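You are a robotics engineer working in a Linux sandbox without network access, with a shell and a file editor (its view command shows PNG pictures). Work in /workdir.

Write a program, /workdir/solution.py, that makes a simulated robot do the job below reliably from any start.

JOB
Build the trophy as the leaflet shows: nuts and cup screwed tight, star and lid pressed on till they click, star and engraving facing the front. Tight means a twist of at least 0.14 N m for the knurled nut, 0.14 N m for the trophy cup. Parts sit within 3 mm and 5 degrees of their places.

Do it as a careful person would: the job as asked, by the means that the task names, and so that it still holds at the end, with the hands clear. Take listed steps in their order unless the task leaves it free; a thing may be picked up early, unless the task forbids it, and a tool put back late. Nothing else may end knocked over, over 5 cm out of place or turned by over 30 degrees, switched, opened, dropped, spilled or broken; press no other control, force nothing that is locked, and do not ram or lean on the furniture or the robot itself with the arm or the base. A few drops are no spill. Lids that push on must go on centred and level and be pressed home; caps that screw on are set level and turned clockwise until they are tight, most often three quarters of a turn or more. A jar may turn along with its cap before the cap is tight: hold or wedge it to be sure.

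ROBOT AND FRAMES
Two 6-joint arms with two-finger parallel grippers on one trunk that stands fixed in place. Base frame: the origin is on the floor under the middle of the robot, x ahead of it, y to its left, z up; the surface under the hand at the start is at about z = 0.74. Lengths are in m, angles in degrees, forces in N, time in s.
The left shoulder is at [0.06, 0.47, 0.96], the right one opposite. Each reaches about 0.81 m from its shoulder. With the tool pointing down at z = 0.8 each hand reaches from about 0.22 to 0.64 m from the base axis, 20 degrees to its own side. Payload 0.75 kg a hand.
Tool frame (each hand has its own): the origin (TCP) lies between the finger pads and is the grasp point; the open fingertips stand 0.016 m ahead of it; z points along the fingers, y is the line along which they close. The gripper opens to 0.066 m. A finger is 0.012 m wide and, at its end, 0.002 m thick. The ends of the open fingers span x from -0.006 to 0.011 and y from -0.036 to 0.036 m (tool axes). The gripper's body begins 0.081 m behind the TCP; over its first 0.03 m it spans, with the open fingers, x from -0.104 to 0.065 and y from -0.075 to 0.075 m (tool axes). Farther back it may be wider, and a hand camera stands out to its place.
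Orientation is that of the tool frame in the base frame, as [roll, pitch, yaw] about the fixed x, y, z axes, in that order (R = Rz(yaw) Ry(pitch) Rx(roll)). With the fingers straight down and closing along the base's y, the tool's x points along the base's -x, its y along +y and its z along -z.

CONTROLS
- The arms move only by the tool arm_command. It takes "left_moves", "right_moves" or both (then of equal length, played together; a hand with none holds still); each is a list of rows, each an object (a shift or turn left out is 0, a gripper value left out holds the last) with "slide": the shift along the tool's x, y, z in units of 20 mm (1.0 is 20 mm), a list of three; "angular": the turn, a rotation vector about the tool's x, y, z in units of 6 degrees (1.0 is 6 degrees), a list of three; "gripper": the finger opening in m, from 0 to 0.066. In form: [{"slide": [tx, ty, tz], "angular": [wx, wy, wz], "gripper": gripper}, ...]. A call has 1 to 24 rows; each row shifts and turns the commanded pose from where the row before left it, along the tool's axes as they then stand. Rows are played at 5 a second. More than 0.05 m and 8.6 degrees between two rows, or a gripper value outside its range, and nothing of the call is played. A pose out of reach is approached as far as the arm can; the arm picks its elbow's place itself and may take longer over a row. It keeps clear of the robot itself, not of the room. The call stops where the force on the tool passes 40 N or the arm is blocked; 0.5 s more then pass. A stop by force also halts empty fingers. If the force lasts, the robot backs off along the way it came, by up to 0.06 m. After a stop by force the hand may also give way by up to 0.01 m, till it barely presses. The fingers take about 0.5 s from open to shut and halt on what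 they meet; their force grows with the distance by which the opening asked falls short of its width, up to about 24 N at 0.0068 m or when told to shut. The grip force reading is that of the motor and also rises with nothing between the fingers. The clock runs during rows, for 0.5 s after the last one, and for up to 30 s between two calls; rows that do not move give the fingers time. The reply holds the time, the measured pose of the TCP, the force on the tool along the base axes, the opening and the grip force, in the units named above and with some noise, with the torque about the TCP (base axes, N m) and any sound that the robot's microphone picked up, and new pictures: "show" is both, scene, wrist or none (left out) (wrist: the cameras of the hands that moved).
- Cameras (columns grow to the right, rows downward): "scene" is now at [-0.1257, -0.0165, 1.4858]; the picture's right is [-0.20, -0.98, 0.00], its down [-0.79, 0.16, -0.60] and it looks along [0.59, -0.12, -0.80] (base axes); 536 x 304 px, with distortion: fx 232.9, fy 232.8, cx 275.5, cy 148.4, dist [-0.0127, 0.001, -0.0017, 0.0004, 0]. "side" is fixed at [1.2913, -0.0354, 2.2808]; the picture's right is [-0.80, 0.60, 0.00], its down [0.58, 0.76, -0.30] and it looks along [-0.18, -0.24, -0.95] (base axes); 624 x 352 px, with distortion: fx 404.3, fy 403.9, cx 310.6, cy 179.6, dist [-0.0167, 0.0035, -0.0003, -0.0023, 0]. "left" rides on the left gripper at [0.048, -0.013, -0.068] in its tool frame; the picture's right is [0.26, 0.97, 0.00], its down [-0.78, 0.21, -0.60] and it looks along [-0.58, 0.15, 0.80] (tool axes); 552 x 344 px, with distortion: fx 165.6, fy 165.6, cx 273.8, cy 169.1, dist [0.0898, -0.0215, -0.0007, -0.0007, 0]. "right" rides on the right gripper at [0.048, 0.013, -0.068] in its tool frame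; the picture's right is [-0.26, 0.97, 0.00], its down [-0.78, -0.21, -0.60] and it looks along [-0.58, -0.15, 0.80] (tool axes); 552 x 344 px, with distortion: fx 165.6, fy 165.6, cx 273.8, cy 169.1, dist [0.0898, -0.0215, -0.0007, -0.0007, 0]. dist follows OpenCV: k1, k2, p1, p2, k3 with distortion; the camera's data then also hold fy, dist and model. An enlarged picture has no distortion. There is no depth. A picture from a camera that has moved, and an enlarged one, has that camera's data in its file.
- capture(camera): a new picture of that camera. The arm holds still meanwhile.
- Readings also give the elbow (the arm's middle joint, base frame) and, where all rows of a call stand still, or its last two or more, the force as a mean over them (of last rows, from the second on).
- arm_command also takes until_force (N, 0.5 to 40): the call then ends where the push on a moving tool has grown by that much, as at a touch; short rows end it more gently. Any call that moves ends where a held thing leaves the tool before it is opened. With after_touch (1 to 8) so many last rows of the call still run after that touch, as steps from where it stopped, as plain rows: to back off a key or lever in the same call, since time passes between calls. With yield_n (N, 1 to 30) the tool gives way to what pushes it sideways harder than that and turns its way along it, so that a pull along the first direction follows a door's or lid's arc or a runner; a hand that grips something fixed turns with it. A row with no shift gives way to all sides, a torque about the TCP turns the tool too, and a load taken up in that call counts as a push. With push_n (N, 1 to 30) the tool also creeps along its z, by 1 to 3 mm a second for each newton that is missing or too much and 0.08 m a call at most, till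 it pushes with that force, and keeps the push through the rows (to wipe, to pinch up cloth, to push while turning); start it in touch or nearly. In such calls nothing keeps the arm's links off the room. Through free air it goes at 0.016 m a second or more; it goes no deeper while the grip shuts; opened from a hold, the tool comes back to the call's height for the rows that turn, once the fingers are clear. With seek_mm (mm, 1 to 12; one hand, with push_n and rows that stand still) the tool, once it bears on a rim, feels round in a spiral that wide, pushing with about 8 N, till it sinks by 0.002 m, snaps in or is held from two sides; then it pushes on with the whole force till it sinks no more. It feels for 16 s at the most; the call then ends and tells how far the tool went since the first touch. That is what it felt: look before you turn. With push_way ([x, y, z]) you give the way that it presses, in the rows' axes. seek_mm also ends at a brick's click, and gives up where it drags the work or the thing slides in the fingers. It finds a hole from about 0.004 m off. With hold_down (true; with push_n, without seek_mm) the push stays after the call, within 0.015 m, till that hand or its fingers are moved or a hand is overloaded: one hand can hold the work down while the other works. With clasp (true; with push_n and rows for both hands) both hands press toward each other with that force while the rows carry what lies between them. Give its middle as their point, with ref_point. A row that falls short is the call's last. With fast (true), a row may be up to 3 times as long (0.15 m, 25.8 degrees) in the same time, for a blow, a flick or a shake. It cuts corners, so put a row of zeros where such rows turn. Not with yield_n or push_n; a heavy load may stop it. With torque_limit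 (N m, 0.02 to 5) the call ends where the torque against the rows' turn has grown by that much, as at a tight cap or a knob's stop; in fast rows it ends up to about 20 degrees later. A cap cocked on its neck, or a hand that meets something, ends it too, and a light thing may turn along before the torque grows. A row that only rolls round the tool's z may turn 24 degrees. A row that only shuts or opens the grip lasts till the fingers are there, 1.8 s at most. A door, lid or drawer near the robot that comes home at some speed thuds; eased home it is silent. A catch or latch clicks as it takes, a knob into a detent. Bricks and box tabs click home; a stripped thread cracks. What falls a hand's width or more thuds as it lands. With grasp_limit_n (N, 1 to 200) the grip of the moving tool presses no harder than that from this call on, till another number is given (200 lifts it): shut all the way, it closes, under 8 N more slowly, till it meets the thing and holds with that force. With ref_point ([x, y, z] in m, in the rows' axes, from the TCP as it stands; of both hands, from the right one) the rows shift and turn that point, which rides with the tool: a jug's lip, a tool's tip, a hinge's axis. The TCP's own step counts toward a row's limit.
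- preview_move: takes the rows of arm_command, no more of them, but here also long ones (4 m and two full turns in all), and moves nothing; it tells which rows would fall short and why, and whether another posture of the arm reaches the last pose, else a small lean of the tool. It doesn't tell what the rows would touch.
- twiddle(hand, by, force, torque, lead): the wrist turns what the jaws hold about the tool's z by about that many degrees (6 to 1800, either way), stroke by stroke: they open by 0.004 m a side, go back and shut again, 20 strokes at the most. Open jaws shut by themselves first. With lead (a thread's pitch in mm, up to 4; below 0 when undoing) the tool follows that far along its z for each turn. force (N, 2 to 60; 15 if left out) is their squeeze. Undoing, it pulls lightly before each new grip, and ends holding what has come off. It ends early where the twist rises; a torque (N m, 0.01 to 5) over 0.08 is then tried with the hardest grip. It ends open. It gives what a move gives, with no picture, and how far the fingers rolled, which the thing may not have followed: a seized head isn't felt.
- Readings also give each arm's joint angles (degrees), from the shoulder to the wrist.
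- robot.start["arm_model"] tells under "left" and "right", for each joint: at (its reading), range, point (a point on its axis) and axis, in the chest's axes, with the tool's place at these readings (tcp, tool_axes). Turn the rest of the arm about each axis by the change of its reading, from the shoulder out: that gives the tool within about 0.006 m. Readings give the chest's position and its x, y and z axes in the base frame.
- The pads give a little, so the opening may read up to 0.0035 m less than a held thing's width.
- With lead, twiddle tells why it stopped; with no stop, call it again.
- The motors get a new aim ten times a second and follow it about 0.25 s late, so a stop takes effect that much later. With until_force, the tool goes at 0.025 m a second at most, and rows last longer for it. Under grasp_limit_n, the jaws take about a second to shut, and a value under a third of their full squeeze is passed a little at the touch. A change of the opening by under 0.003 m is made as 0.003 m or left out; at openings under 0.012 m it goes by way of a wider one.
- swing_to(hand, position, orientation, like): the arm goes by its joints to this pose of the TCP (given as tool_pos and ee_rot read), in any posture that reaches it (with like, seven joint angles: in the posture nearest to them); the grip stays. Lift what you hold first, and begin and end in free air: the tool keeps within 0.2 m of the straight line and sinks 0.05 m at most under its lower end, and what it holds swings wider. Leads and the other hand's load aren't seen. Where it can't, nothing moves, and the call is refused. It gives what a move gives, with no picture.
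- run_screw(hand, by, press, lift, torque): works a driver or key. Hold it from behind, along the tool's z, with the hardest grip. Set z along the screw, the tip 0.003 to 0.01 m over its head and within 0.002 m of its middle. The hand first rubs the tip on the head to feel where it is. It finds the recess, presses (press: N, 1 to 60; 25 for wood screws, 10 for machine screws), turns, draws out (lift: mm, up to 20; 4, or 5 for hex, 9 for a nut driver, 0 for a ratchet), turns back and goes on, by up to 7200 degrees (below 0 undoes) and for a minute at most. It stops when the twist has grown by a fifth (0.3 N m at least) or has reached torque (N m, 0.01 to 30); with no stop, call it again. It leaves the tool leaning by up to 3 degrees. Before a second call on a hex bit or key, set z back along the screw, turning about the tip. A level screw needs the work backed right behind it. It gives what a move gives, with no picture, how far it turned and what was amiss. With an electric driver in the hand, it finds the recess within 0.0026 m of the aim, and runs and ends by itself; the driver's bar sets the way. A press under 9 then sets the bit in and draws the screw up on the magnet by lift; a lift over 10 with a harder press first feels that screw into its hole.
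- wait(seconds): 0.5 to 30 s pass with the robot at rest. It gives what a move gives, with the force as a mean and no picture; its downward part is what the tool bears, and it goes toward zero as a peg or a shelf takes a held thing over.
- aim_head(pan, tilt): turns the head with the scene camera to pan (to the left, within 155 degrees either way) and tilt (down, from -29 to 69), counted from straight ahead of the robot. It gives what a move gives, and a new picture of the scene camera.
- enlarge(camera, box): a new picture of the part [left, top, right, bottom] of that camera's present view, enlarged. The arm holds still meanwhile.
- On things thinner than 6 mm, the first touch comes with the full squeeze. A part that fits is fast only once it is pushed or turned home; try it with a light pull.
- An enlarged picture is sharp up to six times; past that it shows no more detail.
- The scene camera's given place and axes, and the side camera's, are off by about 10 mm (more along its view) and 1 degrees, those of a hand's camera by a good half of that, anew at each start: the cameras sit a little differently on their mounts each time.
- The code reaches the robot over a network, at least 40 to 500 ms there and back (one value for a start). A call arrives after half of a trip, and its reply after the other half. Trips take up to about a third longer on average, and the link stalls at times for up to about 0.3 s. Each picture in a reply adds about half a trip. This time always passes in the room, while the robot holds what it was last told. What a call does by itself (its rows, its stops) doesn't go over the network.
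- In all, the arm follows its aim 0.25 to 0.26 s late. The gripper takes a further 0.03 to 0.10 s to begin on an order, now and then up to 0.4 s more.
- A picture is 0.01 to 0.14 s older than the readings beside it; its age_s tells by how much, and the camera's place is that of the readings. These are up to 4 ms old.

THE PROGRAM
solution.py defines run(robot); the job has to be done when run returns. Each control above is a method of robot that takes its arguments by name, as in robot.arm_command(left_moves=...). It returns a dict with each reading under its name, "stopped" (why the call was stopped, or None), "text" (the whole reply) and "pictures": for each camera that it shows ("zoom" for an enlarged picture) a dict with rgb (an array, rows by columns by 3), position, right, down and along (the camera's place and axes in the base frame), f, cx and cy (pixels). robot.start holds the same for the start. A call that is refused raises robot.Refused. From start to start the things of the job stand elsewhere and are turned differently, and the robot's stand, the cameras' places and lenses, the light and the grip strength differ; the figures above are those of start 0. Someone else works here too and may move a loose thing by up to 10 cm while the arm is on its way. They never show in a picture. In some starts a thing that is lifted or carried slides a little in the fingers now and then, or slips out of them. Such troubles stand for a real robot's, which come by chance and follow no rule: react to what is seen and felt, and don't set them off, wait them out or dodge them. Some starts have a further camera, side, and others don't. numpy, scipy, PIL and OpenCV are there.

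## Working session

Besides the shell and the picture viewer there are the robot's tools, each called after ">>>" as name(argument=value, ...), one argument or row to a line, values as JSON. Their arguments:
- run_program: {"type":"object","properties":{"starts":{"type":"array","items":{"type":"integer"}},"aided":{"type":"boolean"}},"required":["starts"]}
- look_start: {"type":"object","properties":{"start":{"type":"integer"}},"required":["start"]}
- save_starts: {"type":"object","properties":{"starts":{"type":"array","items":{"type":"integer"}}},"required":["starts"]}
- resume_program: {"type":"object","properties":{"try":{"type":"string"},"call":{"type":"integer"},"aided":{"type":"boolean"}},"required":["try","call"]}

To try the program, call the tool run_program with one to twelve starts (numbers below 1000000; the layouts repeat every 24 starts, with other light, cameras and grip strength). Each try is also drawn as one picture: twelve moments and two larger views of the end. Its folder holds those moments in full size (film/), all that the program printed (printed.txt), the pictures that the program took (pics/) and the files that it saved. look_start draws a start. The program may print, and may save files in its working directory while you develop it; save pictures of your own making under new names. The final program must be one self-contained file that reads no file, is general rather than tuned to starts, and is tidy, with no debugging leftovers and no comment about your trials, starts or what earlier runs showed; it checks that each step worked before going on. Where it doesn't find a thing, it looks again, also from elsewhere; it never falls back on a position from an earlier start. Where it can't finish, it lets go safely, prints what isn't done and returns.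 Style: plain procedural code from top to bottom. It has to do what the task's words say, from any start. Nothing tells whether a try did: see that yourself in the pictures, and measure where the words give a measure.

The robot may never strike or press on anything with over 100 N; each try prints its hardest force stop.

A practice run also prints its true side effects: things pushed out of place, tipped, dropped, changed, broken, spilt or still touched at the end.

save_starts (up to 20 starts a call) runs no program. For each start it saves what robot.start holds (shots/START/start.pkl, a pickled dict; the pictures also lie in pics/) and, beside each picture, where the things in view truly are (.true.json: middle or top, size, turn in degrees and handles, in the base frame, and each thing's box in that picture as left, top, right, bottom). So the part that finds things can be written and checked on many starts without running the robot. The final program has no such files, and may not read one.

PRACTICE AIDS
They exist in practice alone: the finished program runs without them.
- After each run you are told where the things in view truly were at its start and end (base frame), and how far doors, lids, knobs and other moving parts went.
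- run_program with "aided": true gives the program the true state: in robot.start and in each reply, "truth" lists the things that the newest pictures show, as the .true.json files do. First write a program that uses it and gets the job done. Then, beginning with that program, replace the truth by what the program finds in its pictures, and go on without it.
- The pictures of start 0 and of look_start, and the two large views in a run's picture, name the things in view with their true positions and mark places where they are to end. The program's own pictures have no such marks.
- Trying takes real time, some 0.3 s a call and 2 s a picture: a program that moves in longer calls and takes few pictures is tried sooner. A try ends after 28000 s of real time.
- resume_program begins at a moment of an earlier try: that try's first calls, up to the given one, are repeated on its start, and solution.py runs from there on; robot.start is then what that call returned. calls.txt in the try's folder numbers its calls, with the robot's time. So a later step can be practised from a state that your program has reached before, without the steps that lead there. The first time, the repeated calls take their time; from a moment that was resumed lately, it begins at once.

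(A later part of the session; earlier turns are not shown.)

```bash
cd /workdir; ls; grep -E "LADDER|STRIP|twist|STOPPED|SOUND|base_from_head calls|height_on_place calls|screw|quick_stroke" runs/029_start9/log.txt | cut -c1-260 | head -150
```

```text
__pycache__
dev
mk.sh
pics
py
runs
shots
solution.py
src
src_bak_1
src_bak_2
src_old
start0
 422   839    23   base_from_head calls 1 t2 base [-145.1   -2.3] yaw -0.5 (known [-146.2   -2.4] -0.6) TRUE []
 424   848    33   height_on_place calls 0 t0 nut -0.15 at [ 1.7  0.2 -0.2 -0.   0.   0. ] TRUE [([0.5, 0.285, 0.758], -90.0, 0), ([0.574, -0.024, 0.884], 47.0, 0)]
 427   854    39 == LADDER 0.034 0.05 0
 429   858    58   twist True 30 moved [ -0.7   0.2  -1.9  -0.2   0.5 -29.8] width 33.3 w [20.7  14.5  -1.6  -0.19  0.32  0.18]
 431   859    65   base_from_head calls 1 t1 base [-146.    -2.4] yaw -0.6 (known [-146.2   -2.4] -0.6) TRUE [([0.56, 0.032, 0.821], -90.0, 0)]
 432   859    66   height_on_place calls 0 t0 nut -0.05 at [ 1.5  0.4 -0.   0.   0.   0. ] TRUE [([0.5, 0.285, 0.758], -90.0, 0), ([0.574, -0.024, 0.884], 47.0, 0)]
 432   859    66 == LADDER 0.034 0.1 0
 434   864    86   twist True 30 moved [  0.    0.2  -1.1  -0.4   0.5 -29.7] width 33.1 w [21.   15.1  -1.9  -0.16  0.34  0.14]
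 436   866    94   base_from_head calls 1 t1 base [-146.1   -2.4] yaw -0.6 (known [-146.2   -2.4] -0.6) TRUE [([0.56, 0.032, 0.821], -90.0, 0)]
 437   866    95   height_on_place calls 0 t0 nut 0.01 at [ 1.6  0.2  0.  -0.   0.   0. ] TRUE [([0.5, 0.285, 0.758], -90.0, 0), ([0.574, -0.024, 0.884], 47.0, 0)]
 437   866    95 == LADDER 0 0.15 0
 440   872   111   twist True 30 moved [  0.2   0.4  -0.2  -0.1   0.2 -29.7] width 22.3 w [20.7  13.4  -1.6  -0.18  0.28  0.16]
 442   874   119   base_from_head calls 1 t1 base [-146.    -2.4] yaw -0.6 (known [-146.2   -2.4] -0.6) TRUE [([0.56, 0.032, 0.821], -91.0, 0)]
 443   874   120   height_on_place calls 0 t0 nut 0.02 at [ 1.9  0.4  0.  -0.   0.   0. ] TRUE [([0.5, 0.285, 0.758], -90.0, 0), ([0.574, -0.024, 0.884], 44.0, 0)]
 443   874   120 == LADDER 0 0.2 8
 445   879   136   twist True 30 moved [  0.7   0.1  -0.4  -0.2   0.2 -30. ] width 22.3 w [21.1  13.9  -1.2  -0.18  0.45  0.15]
 447   882   147   base_from_head calls 1 t2 base [-146.    -2.6] yaw -0.6 (known [-146.2   -2.4] -0.6) TRUE [([0.56, 0.032, 0.821], -91.0, 0)]
 448   882   150   height_on_place calls 0 t0 nut -0.01 at [ 1.6  0.4 -0.  -0.   0.   0. ] TRUE [([0.5, 0.285, 0.758], -90.0, 0), ([0.574, -0.024, 0.884], 41.0, 0)]
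 448   882   150 == LADDER 0 0.3 0
 451   888   170   twist True 30 moved [  1.    0.8  -0.3   0.   -0.2 -29.6] width 22.6 w [21.5  16.3  -1.7  -0.15  0.35  0.19]
 453   890   180   base_from_head calls 1 t1 base [-146.1   -2.6] yaw -0.6 (known [-146.2   -2.4] -0.6) TRUE [([0.56, 0.032, 0.821], -91.0, 0)]
 454   890   181   height_on_place calls 0 t0 nut -0.01 at [ 1.5  0.5 -0.  -0.   0.   0.1] TRUE [([0.5, 0.285, 0.758], -90.0, 0), ([0.574, -0.024, 0.884], 41.0, 0)]
 454   890   181 == LADDER 0 0.4 0
 456   895   198   twist True 30 moved [  1.2   1.2  -0.    0.   -0.  -29.8] width 22.6 w [22.9  14.6  -2.1  -0.14  0.37  0.15]
 458   898   206   base_from_head calls 1 t1 base [-146.1   -2.6] yaw -0.6 (known [-146.2   -2.4] -0.6) TRUE [([0.56, 0.032, 0.821], -90.0, 0)]
 459   898   208   height_on_place calls 0 t0 nut 0.1 at [ 1.8  0.3  0.1 -0.   0.   0.1] TRUE [([0.5, 0.285, 0.758], -90.0, 0), ([0.574, -0.024, 0.884], 40.0, 0)]
 459   898   208 == LADDER 0 0.6 0
 463   904   224   twist True 30 moved [  1.    0.8  -0.1   0.1  -0.1 -29.5] width 22.6 w [20.5  15.7  -1.6  -0.17  0.34  0.18]
 465   906   232   base_from_head calls 1 t1 base [-146.1   -2.7] yaw -0.6 (known [-146.2   -2.4] -0.6) TRUE [([0.56, 0.032, 0.821], -90.0, 0)]
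 466   906   233   height_on_place calls 0 t0 nut -0.08 at [ 1.6  0.3 -0.1 -0.   0.   0.1] TRUE [([0.5, 0.285, 0.758], -90.0, 0), ([0.574, -0.024, 0.884], 40.0, 0)]
 466   906   233 == LADDER 0 0.2 8
 468   911   249   twist True 30 moved [  0.8   0.2  -0.1   0.   -0.1 -30. ] width 22.6 w [19.   13.4  -1.7  -0.13  0.38  0.22]
 470   913   257   base_from_head calls 1 t1 base [-146.1   -2.8] yaw -0.6 (known [-146.2   -2.4] -0.6) TRUE [([0.56, 0.032, 0.821], -90.0, 0)]
 471   913   258   height_on_place calls 0 t0 nut -0.05 at [ 1.8 -0.  -0.1 -0.   0.   0.1] TRUE [([0.5, 0.285, 0.758], -90.0, 0), ([0.574, -0.024, 0.884], 40.0, 0)]
 476   929   277   height_on_place calls 0 t0 cup 6.61 at [ 0.7  0.5  6.6  0.  -0.  -0. ] TRUE [([0.573, 0.032, 0.971], -115.0, 0)]
 480   941   300   quick_stroke calls 1 t17 None [-0.5 -0.1 -1.9  0.2  0.4 -0.1]
 481   946   314   quick_stroke calls 1 t14 None [ 0.4 -0.5 -1.1  0.2  0.1 -0. ]
 482   950   329   quick_stroke calls 1 t15 None [-0.9  0.2  0.1  0.1  0.2 -0.2]
 483   955   342   quick_stroke calls 1 t14 None [ 0.6  0.2 -1.5 -0.1  0.1 -0.1]
 484   960   355   quick_stroke calls 1 t12 None [ 0.1 -0.7 -0.6  0.2 -0.   0.1]
 485   965   367   quick_stroke calls 1 t13 None [-0.5  0.3  1.3  0.  -0.   0.1]
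 486   965   368   base_from_head calls 1 t1 base [-146.1   -2.7] yaw -0.5 (known [-146.2   -2.4] -0.6) TRUE [([0.56, 0.032, 0.821], -90.0, 0)]
 487   965   369   height_on_place calls 0 t0 cup 5.31 at [ 0.4  0.2  5.3  0.  -0.  -0.1] TRUE [([0.573, 0.032, 0.97], -153.0, 0)]
 488   970   381   quick_stroke calls 1 t12 None [-0.4 -0.2  0.2 -0.1 -0.1  0.1]
 489   975   390   quick_stroke calls 1 t9 None [ 0.6 -0.5  0.2 -0.1  0.1  0.1]
 490   979   400   quick_stroke calls 1 t10 None [ 0.3  0.3  0.1 -0.1 -0.2 -0.2]
 491   984   412   quick_stroke calls 1 t12 None [ 0.3 -0.7 -0.3  0.1 -0.1 -0.3]
 492   989   425   quick_stroke calls 1 t13 None [-0.2  0.2 -0.4  0.1 -0.1  0. ]
 493   994   436   quick_stroke calls 1 t12 None [-0.  -0.  -0.8  0.1 -0.   0. ]
 494   994   437   base_from_head calls 1 t1 base [-146.1   -2.7] yaw -0.6 (known [-146.2   -2.4] -0.6) TRUE [([0.56, 0.032, 0.821], -90.0, 0)]
 495   994   439   height_on_place calls 0 t0 cup 4.27 at [-0.6  0.4  4.3  0.  -0.  -0.1] TRUE [([0.573, 0.032, 0.969], 172.0, 0)]
 496  1000   453   quick_stroke calls 1 t14 None [ 0.4 -0.1  0.6  0.   0.1  0.2]
 497  1004   464   quick_stroke calls 1 t12 None [ 0.4 -0.3  0.8 -0.1  0.   0.1]
 498  1009   475   quick_stroke calls 1 t11 None [ 0.1  0.9 -0.1  0.2  0.2  0.2]
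 499  1014   486   quick_stroke calls 1 t11 None [-0.6 -0.4  0.6 -0.1 -0.3 -0.2]
 500  1018   499   quick_stroke calls 1 t13 None [ 0.3 -0.2  0.6  0.2  0.1 -0. ]
 501  1023   511   quick_stroke calls 1 t12 None [-0.6 -0.8 -0.6 -0.3 -0.2  0. ]
 502  1023   513   base_from_head calls 1 t1 base [-144.9   -2.7] yaw -0.5 (known [-146.2   -2.4] -0.6) TRUE [([0.56, 0.032, 0.821], -90.0, 0)]
 503  1023   514   height_on_place calls 0 t0 cup 3.29 at [-1.8  0.7  3.3 -0.  -0.  -0.1] TRUE [([0.573, 0.032, 0.968], 142.0, 0)]
 504  1029   526   quick_stroke calls 1 t11 None [-0.3  0.3  0.6 -0.1  0.1  0.2]
 505  1034   537   quick_stroke calls 1 t11 None [ 0.5  0.3 -1.   0.1 -0.  -0.1]
 506  1038   549   quick_stroke calls 1 t13 None [ 0.   0.2  0.2  0.   0.1 -0.3]
 507  1043   560   quick_stroke calls 1 t11 None [ 0.4  0.1 -0.2 -0.   0.1  0. ]
 508  1048   574   quick_stroke calls 1 t14 None [-0.4 -0.  -0.3  0.1 -0.2  0.2]
 509  1053   588   quick_stroke calls 1 t14 None [ 0.3 -0.4  0.2  0.  -0.1 -0.2]
 510  1053   589   base_from_head calls 1 t1 base [-144.9   -2.7] yaw -0.5 (known [-144.9   -2.7] -0.5) TRUE [([0.56, 0.032, 0.821], -90.0, 0)]
 511  1053   590   height_on_place calls 0 t0 cup 1.85 at [-1.   0.5  1.9  0.  -0.  -0.2] TRUE [([0.573, 0.032, 0.967], 113.0, 0)]
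 512  1058   603   quick_stroke calls 1 t13 None [ 0.1 -0.3  1.1  0.2 -0.   0. ]
 513  1058   604   base_from_head calls 1 t1 base [-144.9   -2.7] yaw -0.5 (known [-144.9   -2.7] -0.5) TRUE [([0.56, 0.032, 0.821], -90.0, 0)]
 514  1058   606   height_on_place calls 0 t0 cup 1.8 at [-0.9  0.5  1.8  0.  -0.  -0.3] TRUE [([0.573, 0.032, 0.967], 48.0, 0)]
 515  1064   621   quick_stroke calls 1 t15 None [-0.5 -0.2 -0.4 -0.1 -0.1  0.4]
 516  1064   622   base_from_head calls 1 t1 base [-144.9   -2.7] yaw -0.5 (known [-144.9   -2.7] -0.5) TRUE [([0.56, 0.032, 0.821], -90.0, 0)]
 517  1064   624   height_on_place calls 0 t0 cup 1.58 at [-0.8  0.8  1.6  0.  -0.  -0.3] TRUE [([0.573, 0.032, 0.966], -19.0, 0)]
 518  1069   637   quick_stroke calls 1 t14 None [ 0.3  0.6  0.7  0.   0.  -0.2]
 519  1069   638   base_from_head calls 1 t1 base [-144.9   -2.7] yaw -0.5 (known [-144.9   -2.7] -0.5) TRUE [([0.56, 0.032, 0.821], -90.0, 0)]
 520  1069   640   height_on_place calls 0 t0 cup 1.26 at [-1.   0.4  1.3  0.  -0.  -0.4] TRUE [([0.573, 0.032, 0.966], -85.0, 0)]
 522  1075   664   twist True 70 moved [  0.2  -0.5  -0.1   0.4  -0.1 -69.3] width 51.6 w [-22.8   12.     0.1   -0.07  -0.36   0.23]
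 524  1078   672   height_on_place calls 0 t0 cup 1.35 at [-0.7  0.5  1.3  0.  -0.  -0.3] TRUE [([0.573, 0.032, 0.966], -155.0, 0)]
 527  1084   697   twist True 70 moved [ -0.2  -0.8  -0.2   0.2   0.  -69.3] width 52.8 w [-23.6   13.3    0.9   -0.02  -0.29   0.16]
 529  1087   705   height_on_place calls 0 t0 cup 1.37 at [-0.8  0.6  1.4  0.  -0.  -0.3] TRUE [([0.573, 0.032, 0.966], 136.0, 0)]
 531  1093   740   twist True 70 moved [  0.2  -0.7  -0.    0.4   0.2 -69.4] width 53.1 w [-23.7   11.8    0.4   -0.04  -0.34   0.2 ]
 533  1096   747   height_on_place calls 0 t0 cup 0.99 at [-0.8  0.5  1.   0.  -0.  -0.4] TRUE [([0.573, 0.032, 0.966], 66.0, 0)]
 535  1102   777   twist True 70 moved [  0.4  -0.4   0.2   0.5  -0.  -69.3] width 51.6 w [-23.    13.    -0.8    0.05  -0.3    0.25]
 537  1104   784   height_on_place calls 0 t0 cup 0.93 at [-0.6  0.5  0.9  0.  -0.  -0.4] TRUE [([0.573, 0.032, 0.965], -4.0, 0)]
 539  1110   810   twist True 70 moved [  0.3  -1.4  -0.    0.2   0.  -69.3] width 52.5 w [-22.1   11.3    0.6    0.03  -0.32   0.24]
 541  1112   816   height_on_place calls 0 t0 cup 0.53 at [-0.9  0.5  0.5  0.  -0.  -0.5] TRUE [([0.573, 0.032, 0.965], -72.0, 0)]
 543  1119   845   twist True 70 moved [  0.6  -0.3   0.2   0.4   0.2 -69.2] width 53.1 w [-23.8   12.4    0.    -0.07  -0.33   0.16]
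 545  1121   852   height_on_place calls 0 t0 cup 0.31 at [-0.8  0.4  0.3  0.  -0.  -0.6] TRUE [([0.573, 0.032, 0.965], -141.0, 0)]
 547  1127   875   twist True 70 moved [  0.   -0.6   0.1   0.1  -0.2 -69.6] width 52.2 w [-21.7   11.3    1.4    0.    -0.32   0.24]
 549  1130   881   height_on_place calls 0 t0 cup 0.04 at [-0.7  0.5  0.   0.  -0.  -0.7] TRUE [([0.573, 0.032, 0.965], 148.0, 0)]
 551  1134   900   twist True 70 moved [  0.6  -0.5  -0.2  -0.    0.3 -68.4] width 51.9 w [-23.9   11.4   -1.3    0.04  -0.36   0.64]
 553  1137   906   height_on_place calls 0 t0 cup 0.11 at [-0.9  0.5  0.1  0.  -0.  -0.7] TRUE [([0.573, 0.032, 0.965], 87.0, 0)]
 557  1142   916 STOPPED stopped in row 3 (left hand): the torque grew by the amount asked; the commanded pose is now the measured one
 558  1143   920   twist False 70 moved [ 0.  -0.1  0.1 -0.2 -0.5 -9.4] width 51.6 w [  9.2  -10.3    1.5    0.45   0.22   0.29]
 559  1145   926   twist True 8 moved [-0.2 -1.1 -0.6 -1.1  0.2 -7.5] width 52.2 w [ 19.3  -21.9    3.1    0.23   0.12   0.54]
 561  1147   932   height_on_place calls 0 t0 cup -0.08 at [-2.  -0.3 -0.1  0.  -0.  -0.6] TRUE [([0.572, 0.031, 0.965], 80.0, 0)]
 562  1150   935   screw calls 90 t672 -> True
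 564  1152   939   height_on_place calls 0 t0 cup -0.01 at [-1.9 -0.3 -0.   0.  -0.  -0.6] TRUE [([0.572, 0.031, 0.965], 80.0, 0)]
 567  1158   945 == STRIP 0.0495 0.2 0
 569  1162   959 STOPPED stopped in row 5 (left hand): the torque grew by the amount asked; the commanded pose is now the measured one
 570  1163   963   twist False 30 moved [ -1.3   1.    0.    0.2   0.5 -21.3] width 51.9 w [-7.1   6.9  -5.4  -0.01 -0.39  0.12]
 572  1165   968   base_from_head calls 1 t1 base [-146.    -3.3] yaw -1.8 (known [-144.9   -2.7] -0.5) TRUE [([0.559, 0.032, 0.821], -92.0, 0)]
 573  1165   969   height_on_place calls 0 t0 cup 0.12 at [-0.2  0.5  0.1  0.  -0.  -0.6] TRUE [([0.572, 0.031, 0.965], 75.0, 0)]
 573  1165   969 == STRIP 0.0495 0.2 8
 575  1168   977 STOPPED stopped in row 3 (left hand): the torque grew by the amount asked; the commanded pose is now the measured one
 576  1169   981   twist False 30 moved [-1.2  0.4  0.1  0.   0.  -1.1] width 53.1 w [-0.7   1.4  -0.7   0.11 -0.16  0.05]
 577  1171   987   twist True 8 moved [ 0.1  0.  -0.2 -0.1  0.2 -7.5] width 53.1 w [ 13.8  -17.9    3.1    0.37   0.12   0.55]
 579  1172   991   base_from_head calls 1 t1 base [-145.9   -3.2] yaw -1.9 (known [-146.    -3.3] -1.8) TRUE [([0.559, 0.032, 0.821], -92.0, 0)]
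 580  1172   993   height_on_place calls 0 t0 cup 0.14 at [-0.2  0.5  0.1 -0.  -0.  -0.7] TRUE [([0.572, 0.031, 0.965], 75.0, 0)]
 580  1172   993 == STRIP 0.0495 0.3 0
 582  1176   999 STOPPED stopped in row 3 (left hand): the torque grew by the amount asked; the commanded pose is now the measured one
 583  1176  1002   twist False 30 moved [-1.1  0.1  0.4  0.  -0.1 -1.8] width 53.1 w [-2.4   3.3  -4.    0.13 -0.11  0.06]
 585  1178  1006   base_from_head calls 1 t1 base [-145.9   -3.1] yaw -1.9 (known [-146.    -3.3] -1.8) TRUE [([0.559, 0.032, 0.821], -92.0, 0)]
 586  1178  1008   height_on_place calls 0 t0 cup -0.13 at [-0.2  0.4 -0.1  0.  -0.  -0.7] TRUE [([0.572, 0.031, 0.965], 75.0, 0)]
 586  1178  1008 == STRIP 0.0495 0.5 0
 588  1183  1018 STOPPED stopped in row 6 (left hand): the torque grew by the amount asked; the commanded pose is now the measured one
 589  1184  1021   twist False 30 moved [ -0.9   0.7  -1.4   0.1   0.6 -22.7] width 52.5 w [-10.4    8.8   -6.3   -0.23  -0.36   0.04]
 591  1186  1026   base_from_head calls 1 t1 base [-146.1   -3.3] yaw -1.9 (known [-146.    -3.3] -1.8) TRUE [([0.559, 0.032, 0.821], -92.0, 0)]
 592  1186  1027   height_on_place calls 0 t0 cup -0.21 at [-0.4  0.5 -0.2  0.  -0.  -0.7] TRUE [([0.572, 0.031, 0.965], 75.0, 0)]
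 592  1186  1027 == STRIP 0.0495 4 0
 594  1190  1037   twist True 30 moved [ -8.3 -11.4  -0.   -0.6   0.3 -30.3] width 51.9 w [ 16.6  -22.3    3.1    0.27   0.09   0.38]
 597  1192  1048   base_from_head calls 2 t4 base [-158.4   -9.1] yaw -11.2 (known [-146.    -3.3] -1.8) TRUE [([0.547, 0.026, 0.821], -101.0, 0)]
 598  1192  1050   height_on_place calls 0 t0 cup -0.09 at [-0.3  0.8 -0.1  0.  -0.  -0.8] TRUE [([0.559, 0.023, 0.965], 65.0, 0)]
 598  1192  1050 == STRIP 0 0.4 0
 602  1200  1069 STOPPED stopped in row 6 (left hand): the torque grew by the amount asked; the commanded pose is now the measured one
 603  1200  1074   twist False 30 moved [ -1.    0.2  -0.4  -0.3   0.7 -25. ] width 51.3 w [ 6.1  -7.9   1.4   0.24 -0.45  0.51]
 605  1203  1080   base_from_head calls 1 t1 base [-159.7   -9.8] yaw -10.5 (known [-158.4   -9.1] -11.2) TRUE [([0.545, 0.025, 0.821], -100.0, 0)]
 606  1203  1082   height_on_place calls 0 t0 cup 0.4 at [-0.1  0.8  0.4  0.  -0.  -0.8] TRUE [([0.558, 0.023, 0.965], 59.0, 0)]
 606  1203  1082 == STRIP 0 0.7 0
 609  1208  1094 STOPPED stopped in row 3 (left hand): the torque grew by the amount asked; the commanded pose is now the measured one
 610  1208  1098   twist False 30 moved [-1.3  0.7  0.3 -0.3  0.2 -1.8] width 51.9 w [ 5.5  -5.2  -1.5   0.11  0.03  0.19]
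 612  1210  1102   base_from_head calls 1 t1 base [-159.9   -9.7] yaw -10.5 (known [-159.7   -9.8] -10.5) TRUE [([0.545, 0.025, 0.821], -101.0, 0)]
 613  1210  1103   height_on_place calls 0 t0 cup 0.0 at [-0.6  0.9  0.   0.  -0.  -0.7] TRUE [([0.558, 0.023, 0.965], 57.0, 0)]
 613  1210  1103 == STRIP 0 1.2 0
 615  1216  1119   twist True 30 moved [ -0.6   0.4  -0.9  -0.2   0.1 -29.5] width 51.9 w [-15.9   11.7    0.7   -0.02  -0.37   0.48]
 617  1218  1124   base_from_head calls 1 t1 base [-160.6   -9.7] yaw -11.2 (known [-159.7   -9.8] -10.5) TRUE [([0.545, 0.025, 0.821], -101.0, 0)]
 618  1218  1126   height_on_place calls 0 t0 cup 0.16 at [ 0.1  0.7  0.2  0.  -0.  -0.7] TRUE [([0.557, 0.023, 0.965], 51.0, 0)]
 618  1218  1126 == STRIP 0 4 0
 622  1224  1141   twist True 30 moved [ -2.7  -5.3  -0.1  -0.8   0.2 -29.7] width 52.5 w [-14.5    6.5    0.    -0.16  -0.43   0.61]
 625  1227  1148   base_from_head calls 2 t2 base [-166.    -9.2] yaw -16.7 (known [-160.6   -9.7] -11.2) TRUE [([0.539, 0.026, 0.821], -107.0, 0)]
 626  1227  1150   height_on_place calls 0 t0 cup 0.14 at [-0.4  0.9  0.1  0.  -0.  -0.7] TRUE [([0.552, 0.022, 0.965], 45.0, 0)]
```

```bash
cd /workdir; wc -l src/*.py; cat dev/x10.py; cat dev/wrap.py; cat mk.sh
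```

```text
    23 src/a_head.py
   228 src/b_geom.py
    91 src/c_models.py
   269 src/d_vision.py
   172 src/e_find.py
   104 src/f_arm.py
   163 src/g_motion.py
   288 src/h_plan.py
   219 src/i_look.py
   266 src/j_hands.py
   224 src/k_job.py
  2047 total
@guarded
def run(robot):
    job,hand,_,_=load('/workdir/runs/026_start9/look_0412.pkl'); job['robot']=Spy(robot); DEV['n']=412
    job['blanks']=[]
    for a in job['arms']: a['stop']=''
    for g in job['goals']: g['move']=None
    stands=[a['stand'] for a in job['arms']]
    for a in job['arms']: park(job,a)
    survey_view(job)
    for a,s in zip(job['arms'],stands): a['stand']=s
    base=job['base']; seen=base_from_head(job)
    for key in ('T','correction'): job['head'][key]=base['T']@inverse(upright(seen))@job['head'][key]
    cupgoal=[g for g in job['goals'] if g['name']=='cup'][0]; cup=[p for p in job['parts'] if p['name']=='cup'][0]
    cupgoal['move']={'part':cup}; cup['T']=shifted(goal_pose(cupgoal),6.3*MM*UP)
    def start(goal,part):
        s=plan_stroke(job,part); arm=s['arm']
        go_to(job,arm,backed(part['T']@s['grip']),wider(s['width'])); height_on_place(job,hand_view(job,arm,corners_of(part,.02)),goal,part); go_in(job,arm,part['T']@s['grip']); return s,arm
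    def check(arm,goal,part): follow_trophy(job,1.2*MM); height_on_place(job,snapshot(job,arm,corners_of(part,.02)),goal,part)
    nut=parts_that_are(job,'placed','nut')[0]; goal=min([g for g in job['goals'] if g['name']=='nut'],key=lambda g:np.linalg.norm((nut['T']-goal_pose(g))[:3,3]))
    s,arm=start(goal,nut)
    for opening,limit,last in ((.034,.05,0),(.034,.1,0),(0,.15,0),(0,.2,8),(0,.3,0),(0,.4,0),(0,.6,0),(0,.2,8)):
        say('== LADDER',opening,limit,last); firm_stroke(job,dict(s,angle=30*DEG,firm=opening),nut['T'],limit,last); check(arm,goal,nut)
    glide(job,arm,backed(tool_now(arm)))
    cupgoal['done']=screw(job,cupgoal); save(job,'cup')
    s,arm=start(cupgoal,cup)
    for opening,limit,last in ((.0495,.2,0),(.0495,.2,8),(.0495,.3,0),(.0495,.5,0),(.0495,4,0),(0,.4,0),(0,.7,0),(0,1.2,0),(0,4,0)):
        say('== STRIP',opening,limit,last); firm_stroke(job,dict(s,angle=30*DEG,firm=opening),cup['T'],limit,last); check(arm,cupgoal,cup)
    glide(job,arm,backed(tool_now(arm)))
# ---- dev wrapper (not part of the final program)
import pickle, time, os, sys, traceback
np.set_printoptions(precision=2, suppress=True, linewidth=200)
DEV={'n':0,'t0':time.time(),'clock':0,'k':0,'job':None,'log':[],'truth':None,'draw':True}
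def d6(A,B):
    d=difference(A,B); return np.r_[d[:3]*1000,d[3:]/DEG].round(1)
LOG=open('log.txt','a')
def say(*a): print('%4d %5.0f %5.0f'%(DEV['n'],DEV['clock'],time.time()-DEV['t0']),*a,flush=True,file=LOG)
class Spy:
    def __init__(s,robot): s.robot=robot; s.start=robot.start; s.Refused=robot.Refused
    def __getattr__(s,name):
        f=getattr(s.robot,name)
        def call(**kw):
            r=f(**kw); DEV['n']+=1; DEV['clock']=r.get('clock',DEV['clock'])
            if r.get('truth'): DEV['truth']=r['truth']
            DEV['log'].append((DEV['n'],name,kw,{k:v for k,v in r.items() if k not in('pictures','truth')}))
            extra=[l for l in r['text'].split('\n') if l.strip() and not l.startswith(('left_','right_','clock','chest','head pan','left joints allow','right joints allow'))]
            if extra and name not in('enlarge','capture','aim_head'): say('TEXT',' | '.join(extra)[:400])
            if r.get('stopped'): say('STOPPED',r['stopped'])
            for k in r:
                if 'sound' in k or 'heard' in k: say('SOUND',k,r[k])
            return r
        return call
def strip(job): return {k:v for k,v in job.items() if k!='robot'}
class _P(pickle.Pickler):
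    def persistent_id(s,o):
        for k,v in SOLIDS.items():
            if o is v: return k
class _U(pickle.Unpickler):
    def persistent_load(s,k): return SOLIDS[k]
def dump(obj,name):
    with open(name,'wb') as f: _P(f).dump(obj)
def load(name): return _U(open(name,'rb')).load()
def save(job,tag,extra=None):
    dump((strip(job),extra,DEV['n']),'state_%04d_%s.pkl'%(DEV['n'],tag.replace(' ','_')))
def resume(robot,path):
    job,extra,DEV['n']=load(path); job['robot']=Spy(robot); return job,extra
def overlay(views,items,tag):
    ims=[]
    for v in views:
        im=v['rgb'].copy()
        for rows_of,col in items:
            rows,T=rows_of(v)
            for u in (project(v,apply(T,rows[:,:3])) if len(rows) else []): cv2.circle(im,tuple(int(x) for x in u.clip(-999,9999)*16),9,col,-1,cv2.LINE_AA,4)
        cv2.putText(im,'%d %s'%(DEV['n'],tag),(4,14),0,.45,(255,255,255),3,cv2.LINE_AA); cv2.putText(im,'%d %s'%(DEV['n'],tag),(4,14),0,.45,(0,0,0),1,cv2.LINE_AA); ims.append(im)
    for im in ims:
        DEV['k']+=1; cv2.imwrite('o_%04d_%03d.jpg'%(DEV['n'],DEV['k']),im[:,:,::-1],[1,88])
def light(views): return [{k:(cv2.imencode('.png',x)[1] if k=='rgb' else x) for k,x in v.items() if k not in('colour','red','lines','screens')} for v in views]
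_register=register
def register(views,bodies,steady,cov,pivot,tries):
    t=time.time(); f=_register(views,bodies,steady,cov,pivot,tries)
    say('   reg sh%.2f n%d su%.0f'%(f['share'],f['count'],f['surprise']),'corr',d6(f['correction']@pose(pivot),pose(pivot)),'sd',(np.sqrt(np.diag(f['covariance']))[:3]*1000).round(2),'tries',tries,'t%.1f'%(time.time()-t))
    DEV['reg']=(bodies,steady)
    if not DEV.get('infit') or f['share']<.45: overlay([corrected(v,f['correction']) for v in views],[(lambda v:(landmarks(v,bodies,steady),np.eye(4)),(0,255,255))],'reg %.2f'%f['share'])
    return f
_fit_solid=fit_solid
def fit_solid(views,solid,T,cov,others=(),tries=0,guess=None):
    t=time.time(); f=_fit_solid(views,solid,T,cov,others,tries,guess)
    if sys._getframe(1).f_code.co_name!='best_guess':
        name=[k for k,v in SOLIDS.items() if v is solid][0]; who=sys._getframe(1).f_code.co_name; M=pose(solid['middle'])
        say('   fit',who,name,'sh%.2f n%d su%.0f'%(f['share'],f['count'],f['surprise']),'moved',d6(f['T']@M,T@M),'at',(f['T'][:3,3]*1000).round(1),'tilt %.1f'%(tilt_of(f['T'])/DEG),'t%.1f'%(time.time()-t))
        items=[(lambda v:(visible_edges(v,solid,f['T'],others),f['T']),(0,255,0))]
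        if 'reg' in DEV: items.insert(0,(lambda v:(landmarks(v,DEV['reg'][0]+[(solid,f['T'])]*(who=='measure_held'),DEV['reg'][1]),np.eye(4)),(0,255,255)))
        if not tries or f['share']<.5: overlay(views,items,'%s %s %.2f'%(who,name,f['share']))
    return f
_look=look
def look(job,arm,framings,steady=None):
    DEV['infit']=steady is None; views=_look(job,arm,framings,steady); DEV['infit']=False
    dump((strip(job),arm['hand'],light(views),DEV['truth']),'look_%04d.pkl'%DEV['n']); return views
def traced(name,show=lambda a,r:''):
    f=globals()[name]
    def g(*a,**k):
        n=DEV['n']; t=time.time(); r=f(*a,**k); say(' ',name,'calls',DEV['n']-n,'t%.0f'%(time.time()-t),show(a,r)); return r
    globals()[name]=g
def describe(arm,tool):
    z=tool[:3,2]; q=joints_for(arm,tool)/DEG
    return 'az%d ln%d%s'%(np.degrees(np.arctan2(z[1],z[0])),np.degrees(np.arccos(-z[2])),' UP' if tool[2,0]>0.05 else '')+' q'+str(q.round().astype(int).tolist()).replace(' ','')
traced('settle',lambda a,r:'%s left %s'%(r,d6(tool_now(a[1])@pose(a[3]),a[2]@pose(a[3]))))
traced('glide',lambda a,r:'left %s'%d6(tool_now(a[1]),a[2]))
traced('travel',lambda a,r:'%s %s left %s'%(a[1]['hand'],r,d6(tool_now(a[1]),tool_at(a[1],a[2]))))
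traced('bear_down',lambda a,r:'F%d at %s w %s'%(a[3],(-miss_at(a[1],a[2],a[1]['held']['spot'])*np.r_[1e3,1e3,1e3,1/DEG,1/DEG,1/DEG]).round(1),a[1]['wrench']))
traced('enter',lambda a,r:'%s at %s'%(r,(-miss_at(a[1],a[2],a[1]['held']['spot'])*np.r_[1e3,1e3,1e3,1/DEG,1/DEG,1/DEG]).round(1)))
traced('steer',lambda a,r:'at %s w %s'%((-miss_at(a[1],a[2],a[3])*np.r_[1e3,1e3,1e3,1/DEG,1/DEG,1/DEG]).round(1),a[1]['wrench']))
_twist=twist
def twist(job,arm,axis,angle,*a,**o):
    t0=tool_now(arm); r=_twist(job,arm,axis,angle,*a,**o); P=pose(apply(inverse(t0),np.r_[axis[:2],t0[2,3]]))
    say('  twist',r,'%.0f'%(angle/DEG),'moved',d6(tool_now(arm)@P,t0@P),'width %.1f'%(arm['width']*1000),'w',arm['wrench']); return r
traced('lower',lambda a,r:'at %s'%((-miss_at(a[1],a[2],a[1]['held']['spot'])*np.r_[1e3,1e3,1e3,1/DEG,1/DEG,1/DEG]).round(1)))
traced('set_grip',lambda a,r:'%.1f -> %.1f'%(a[2]*1000,r*1000))
traced('measure_mount',lambda a,r:'%s %s'%(r,d6(a[1]['mount'],a[1]['given_mount'])))
traced('survey',lambda a,r:' '.join(p['name'] for p in a[0]['parts'] if p['state']=='lost'))
traced('plan_move',lambda a,m:'NONE' if m is None else '== %s %s %.1f h%d %s -> %s %s'%(m['part']['name'],m['arm']['hand'],m['cost'],apply(m['grip'],PAD)[2]*1000,describe(m['arm'],m['part']['T']@m['grip']),describe(m['arm'],m['rest']@m['turn']@m['grip']),'' if m['goal'] else 'RELAY'))
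def yaw_of(T): return np.degrees(np.arctan2(T[1,0],T[0,0]))
def true_of(name):
    return [(t['centre'],t['yaw'],t['tilt']) for t in (DEV['truth'] or []) if name.split()[-1] in t['name'] and name.split()[0] in t['name']]
traced('base_from_head',lambda a,r:'NONE' if r is None else 'base %s yaw %.1f (known %s %.1f) TRUE %s'%((r[:2,3]*1000).round(1),yaw_of(r),(a[0]['base']['T'][:2,3]*1000).round(1),yaw_of(a[0]['base']['T']),true_of('base')))
traced('quick_stroke',lambda a,r:'%s %s'%(r,d6(tool_now(a[1]['arm']),a[2]@a[1]['grip'])))
traced('firm_stroke',lambda a,r:'%s %s'%(r,d6(tool_now(a[1]['arm']),a[2]@a[1]['grip'])))
traced('height_on_place',lambda a,r:'%s %s at %s TRUE %s'%(a[3]['name'],r if r is None else round(r*1000,2),d6(a[3]['T'],goal_pose(a[2])),true_of(a[3]['name'])))
traced('plan_stroke',lambda a,s:'NONE' if s is None else '== stroke %s %s %.0f cost %.1f'%(s['arm']['hand'],describe(s['arm'],a[1]['T']@s['grip']),s['angle']/DEG,s['cost']))
for _n in ('approach','take_hold','pick','press','set_down','screw','carry_out','build','prepare','has_room'): traced(_n,lambda a,r:'-> %s'%r)
for _n in ('search','put_back','finish'): traced(_n)
traced('judge',lambda a,r:'%s felt %s done %s'%(a[1]['name'],a[2],a[1]['done']))
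traced('thread_on',lambda a,r:'-> %s'%(r is not None))
def guarded(body):
    def run(robot):
        try: body(robot)
        except Exception: traceback.print_exc(file=sys.stdout); traceback.print_exc(file=LOG)
        finally: pickle.dump(DEV['log'],open('calls.pkl','wb')); say('end')
    return run
#!/bin/bash
cd /workdir; cat src/*.py dev/wrap.py "$@" > solution.py; python3 -m py_compile solution.py && wc -l solution.py
```

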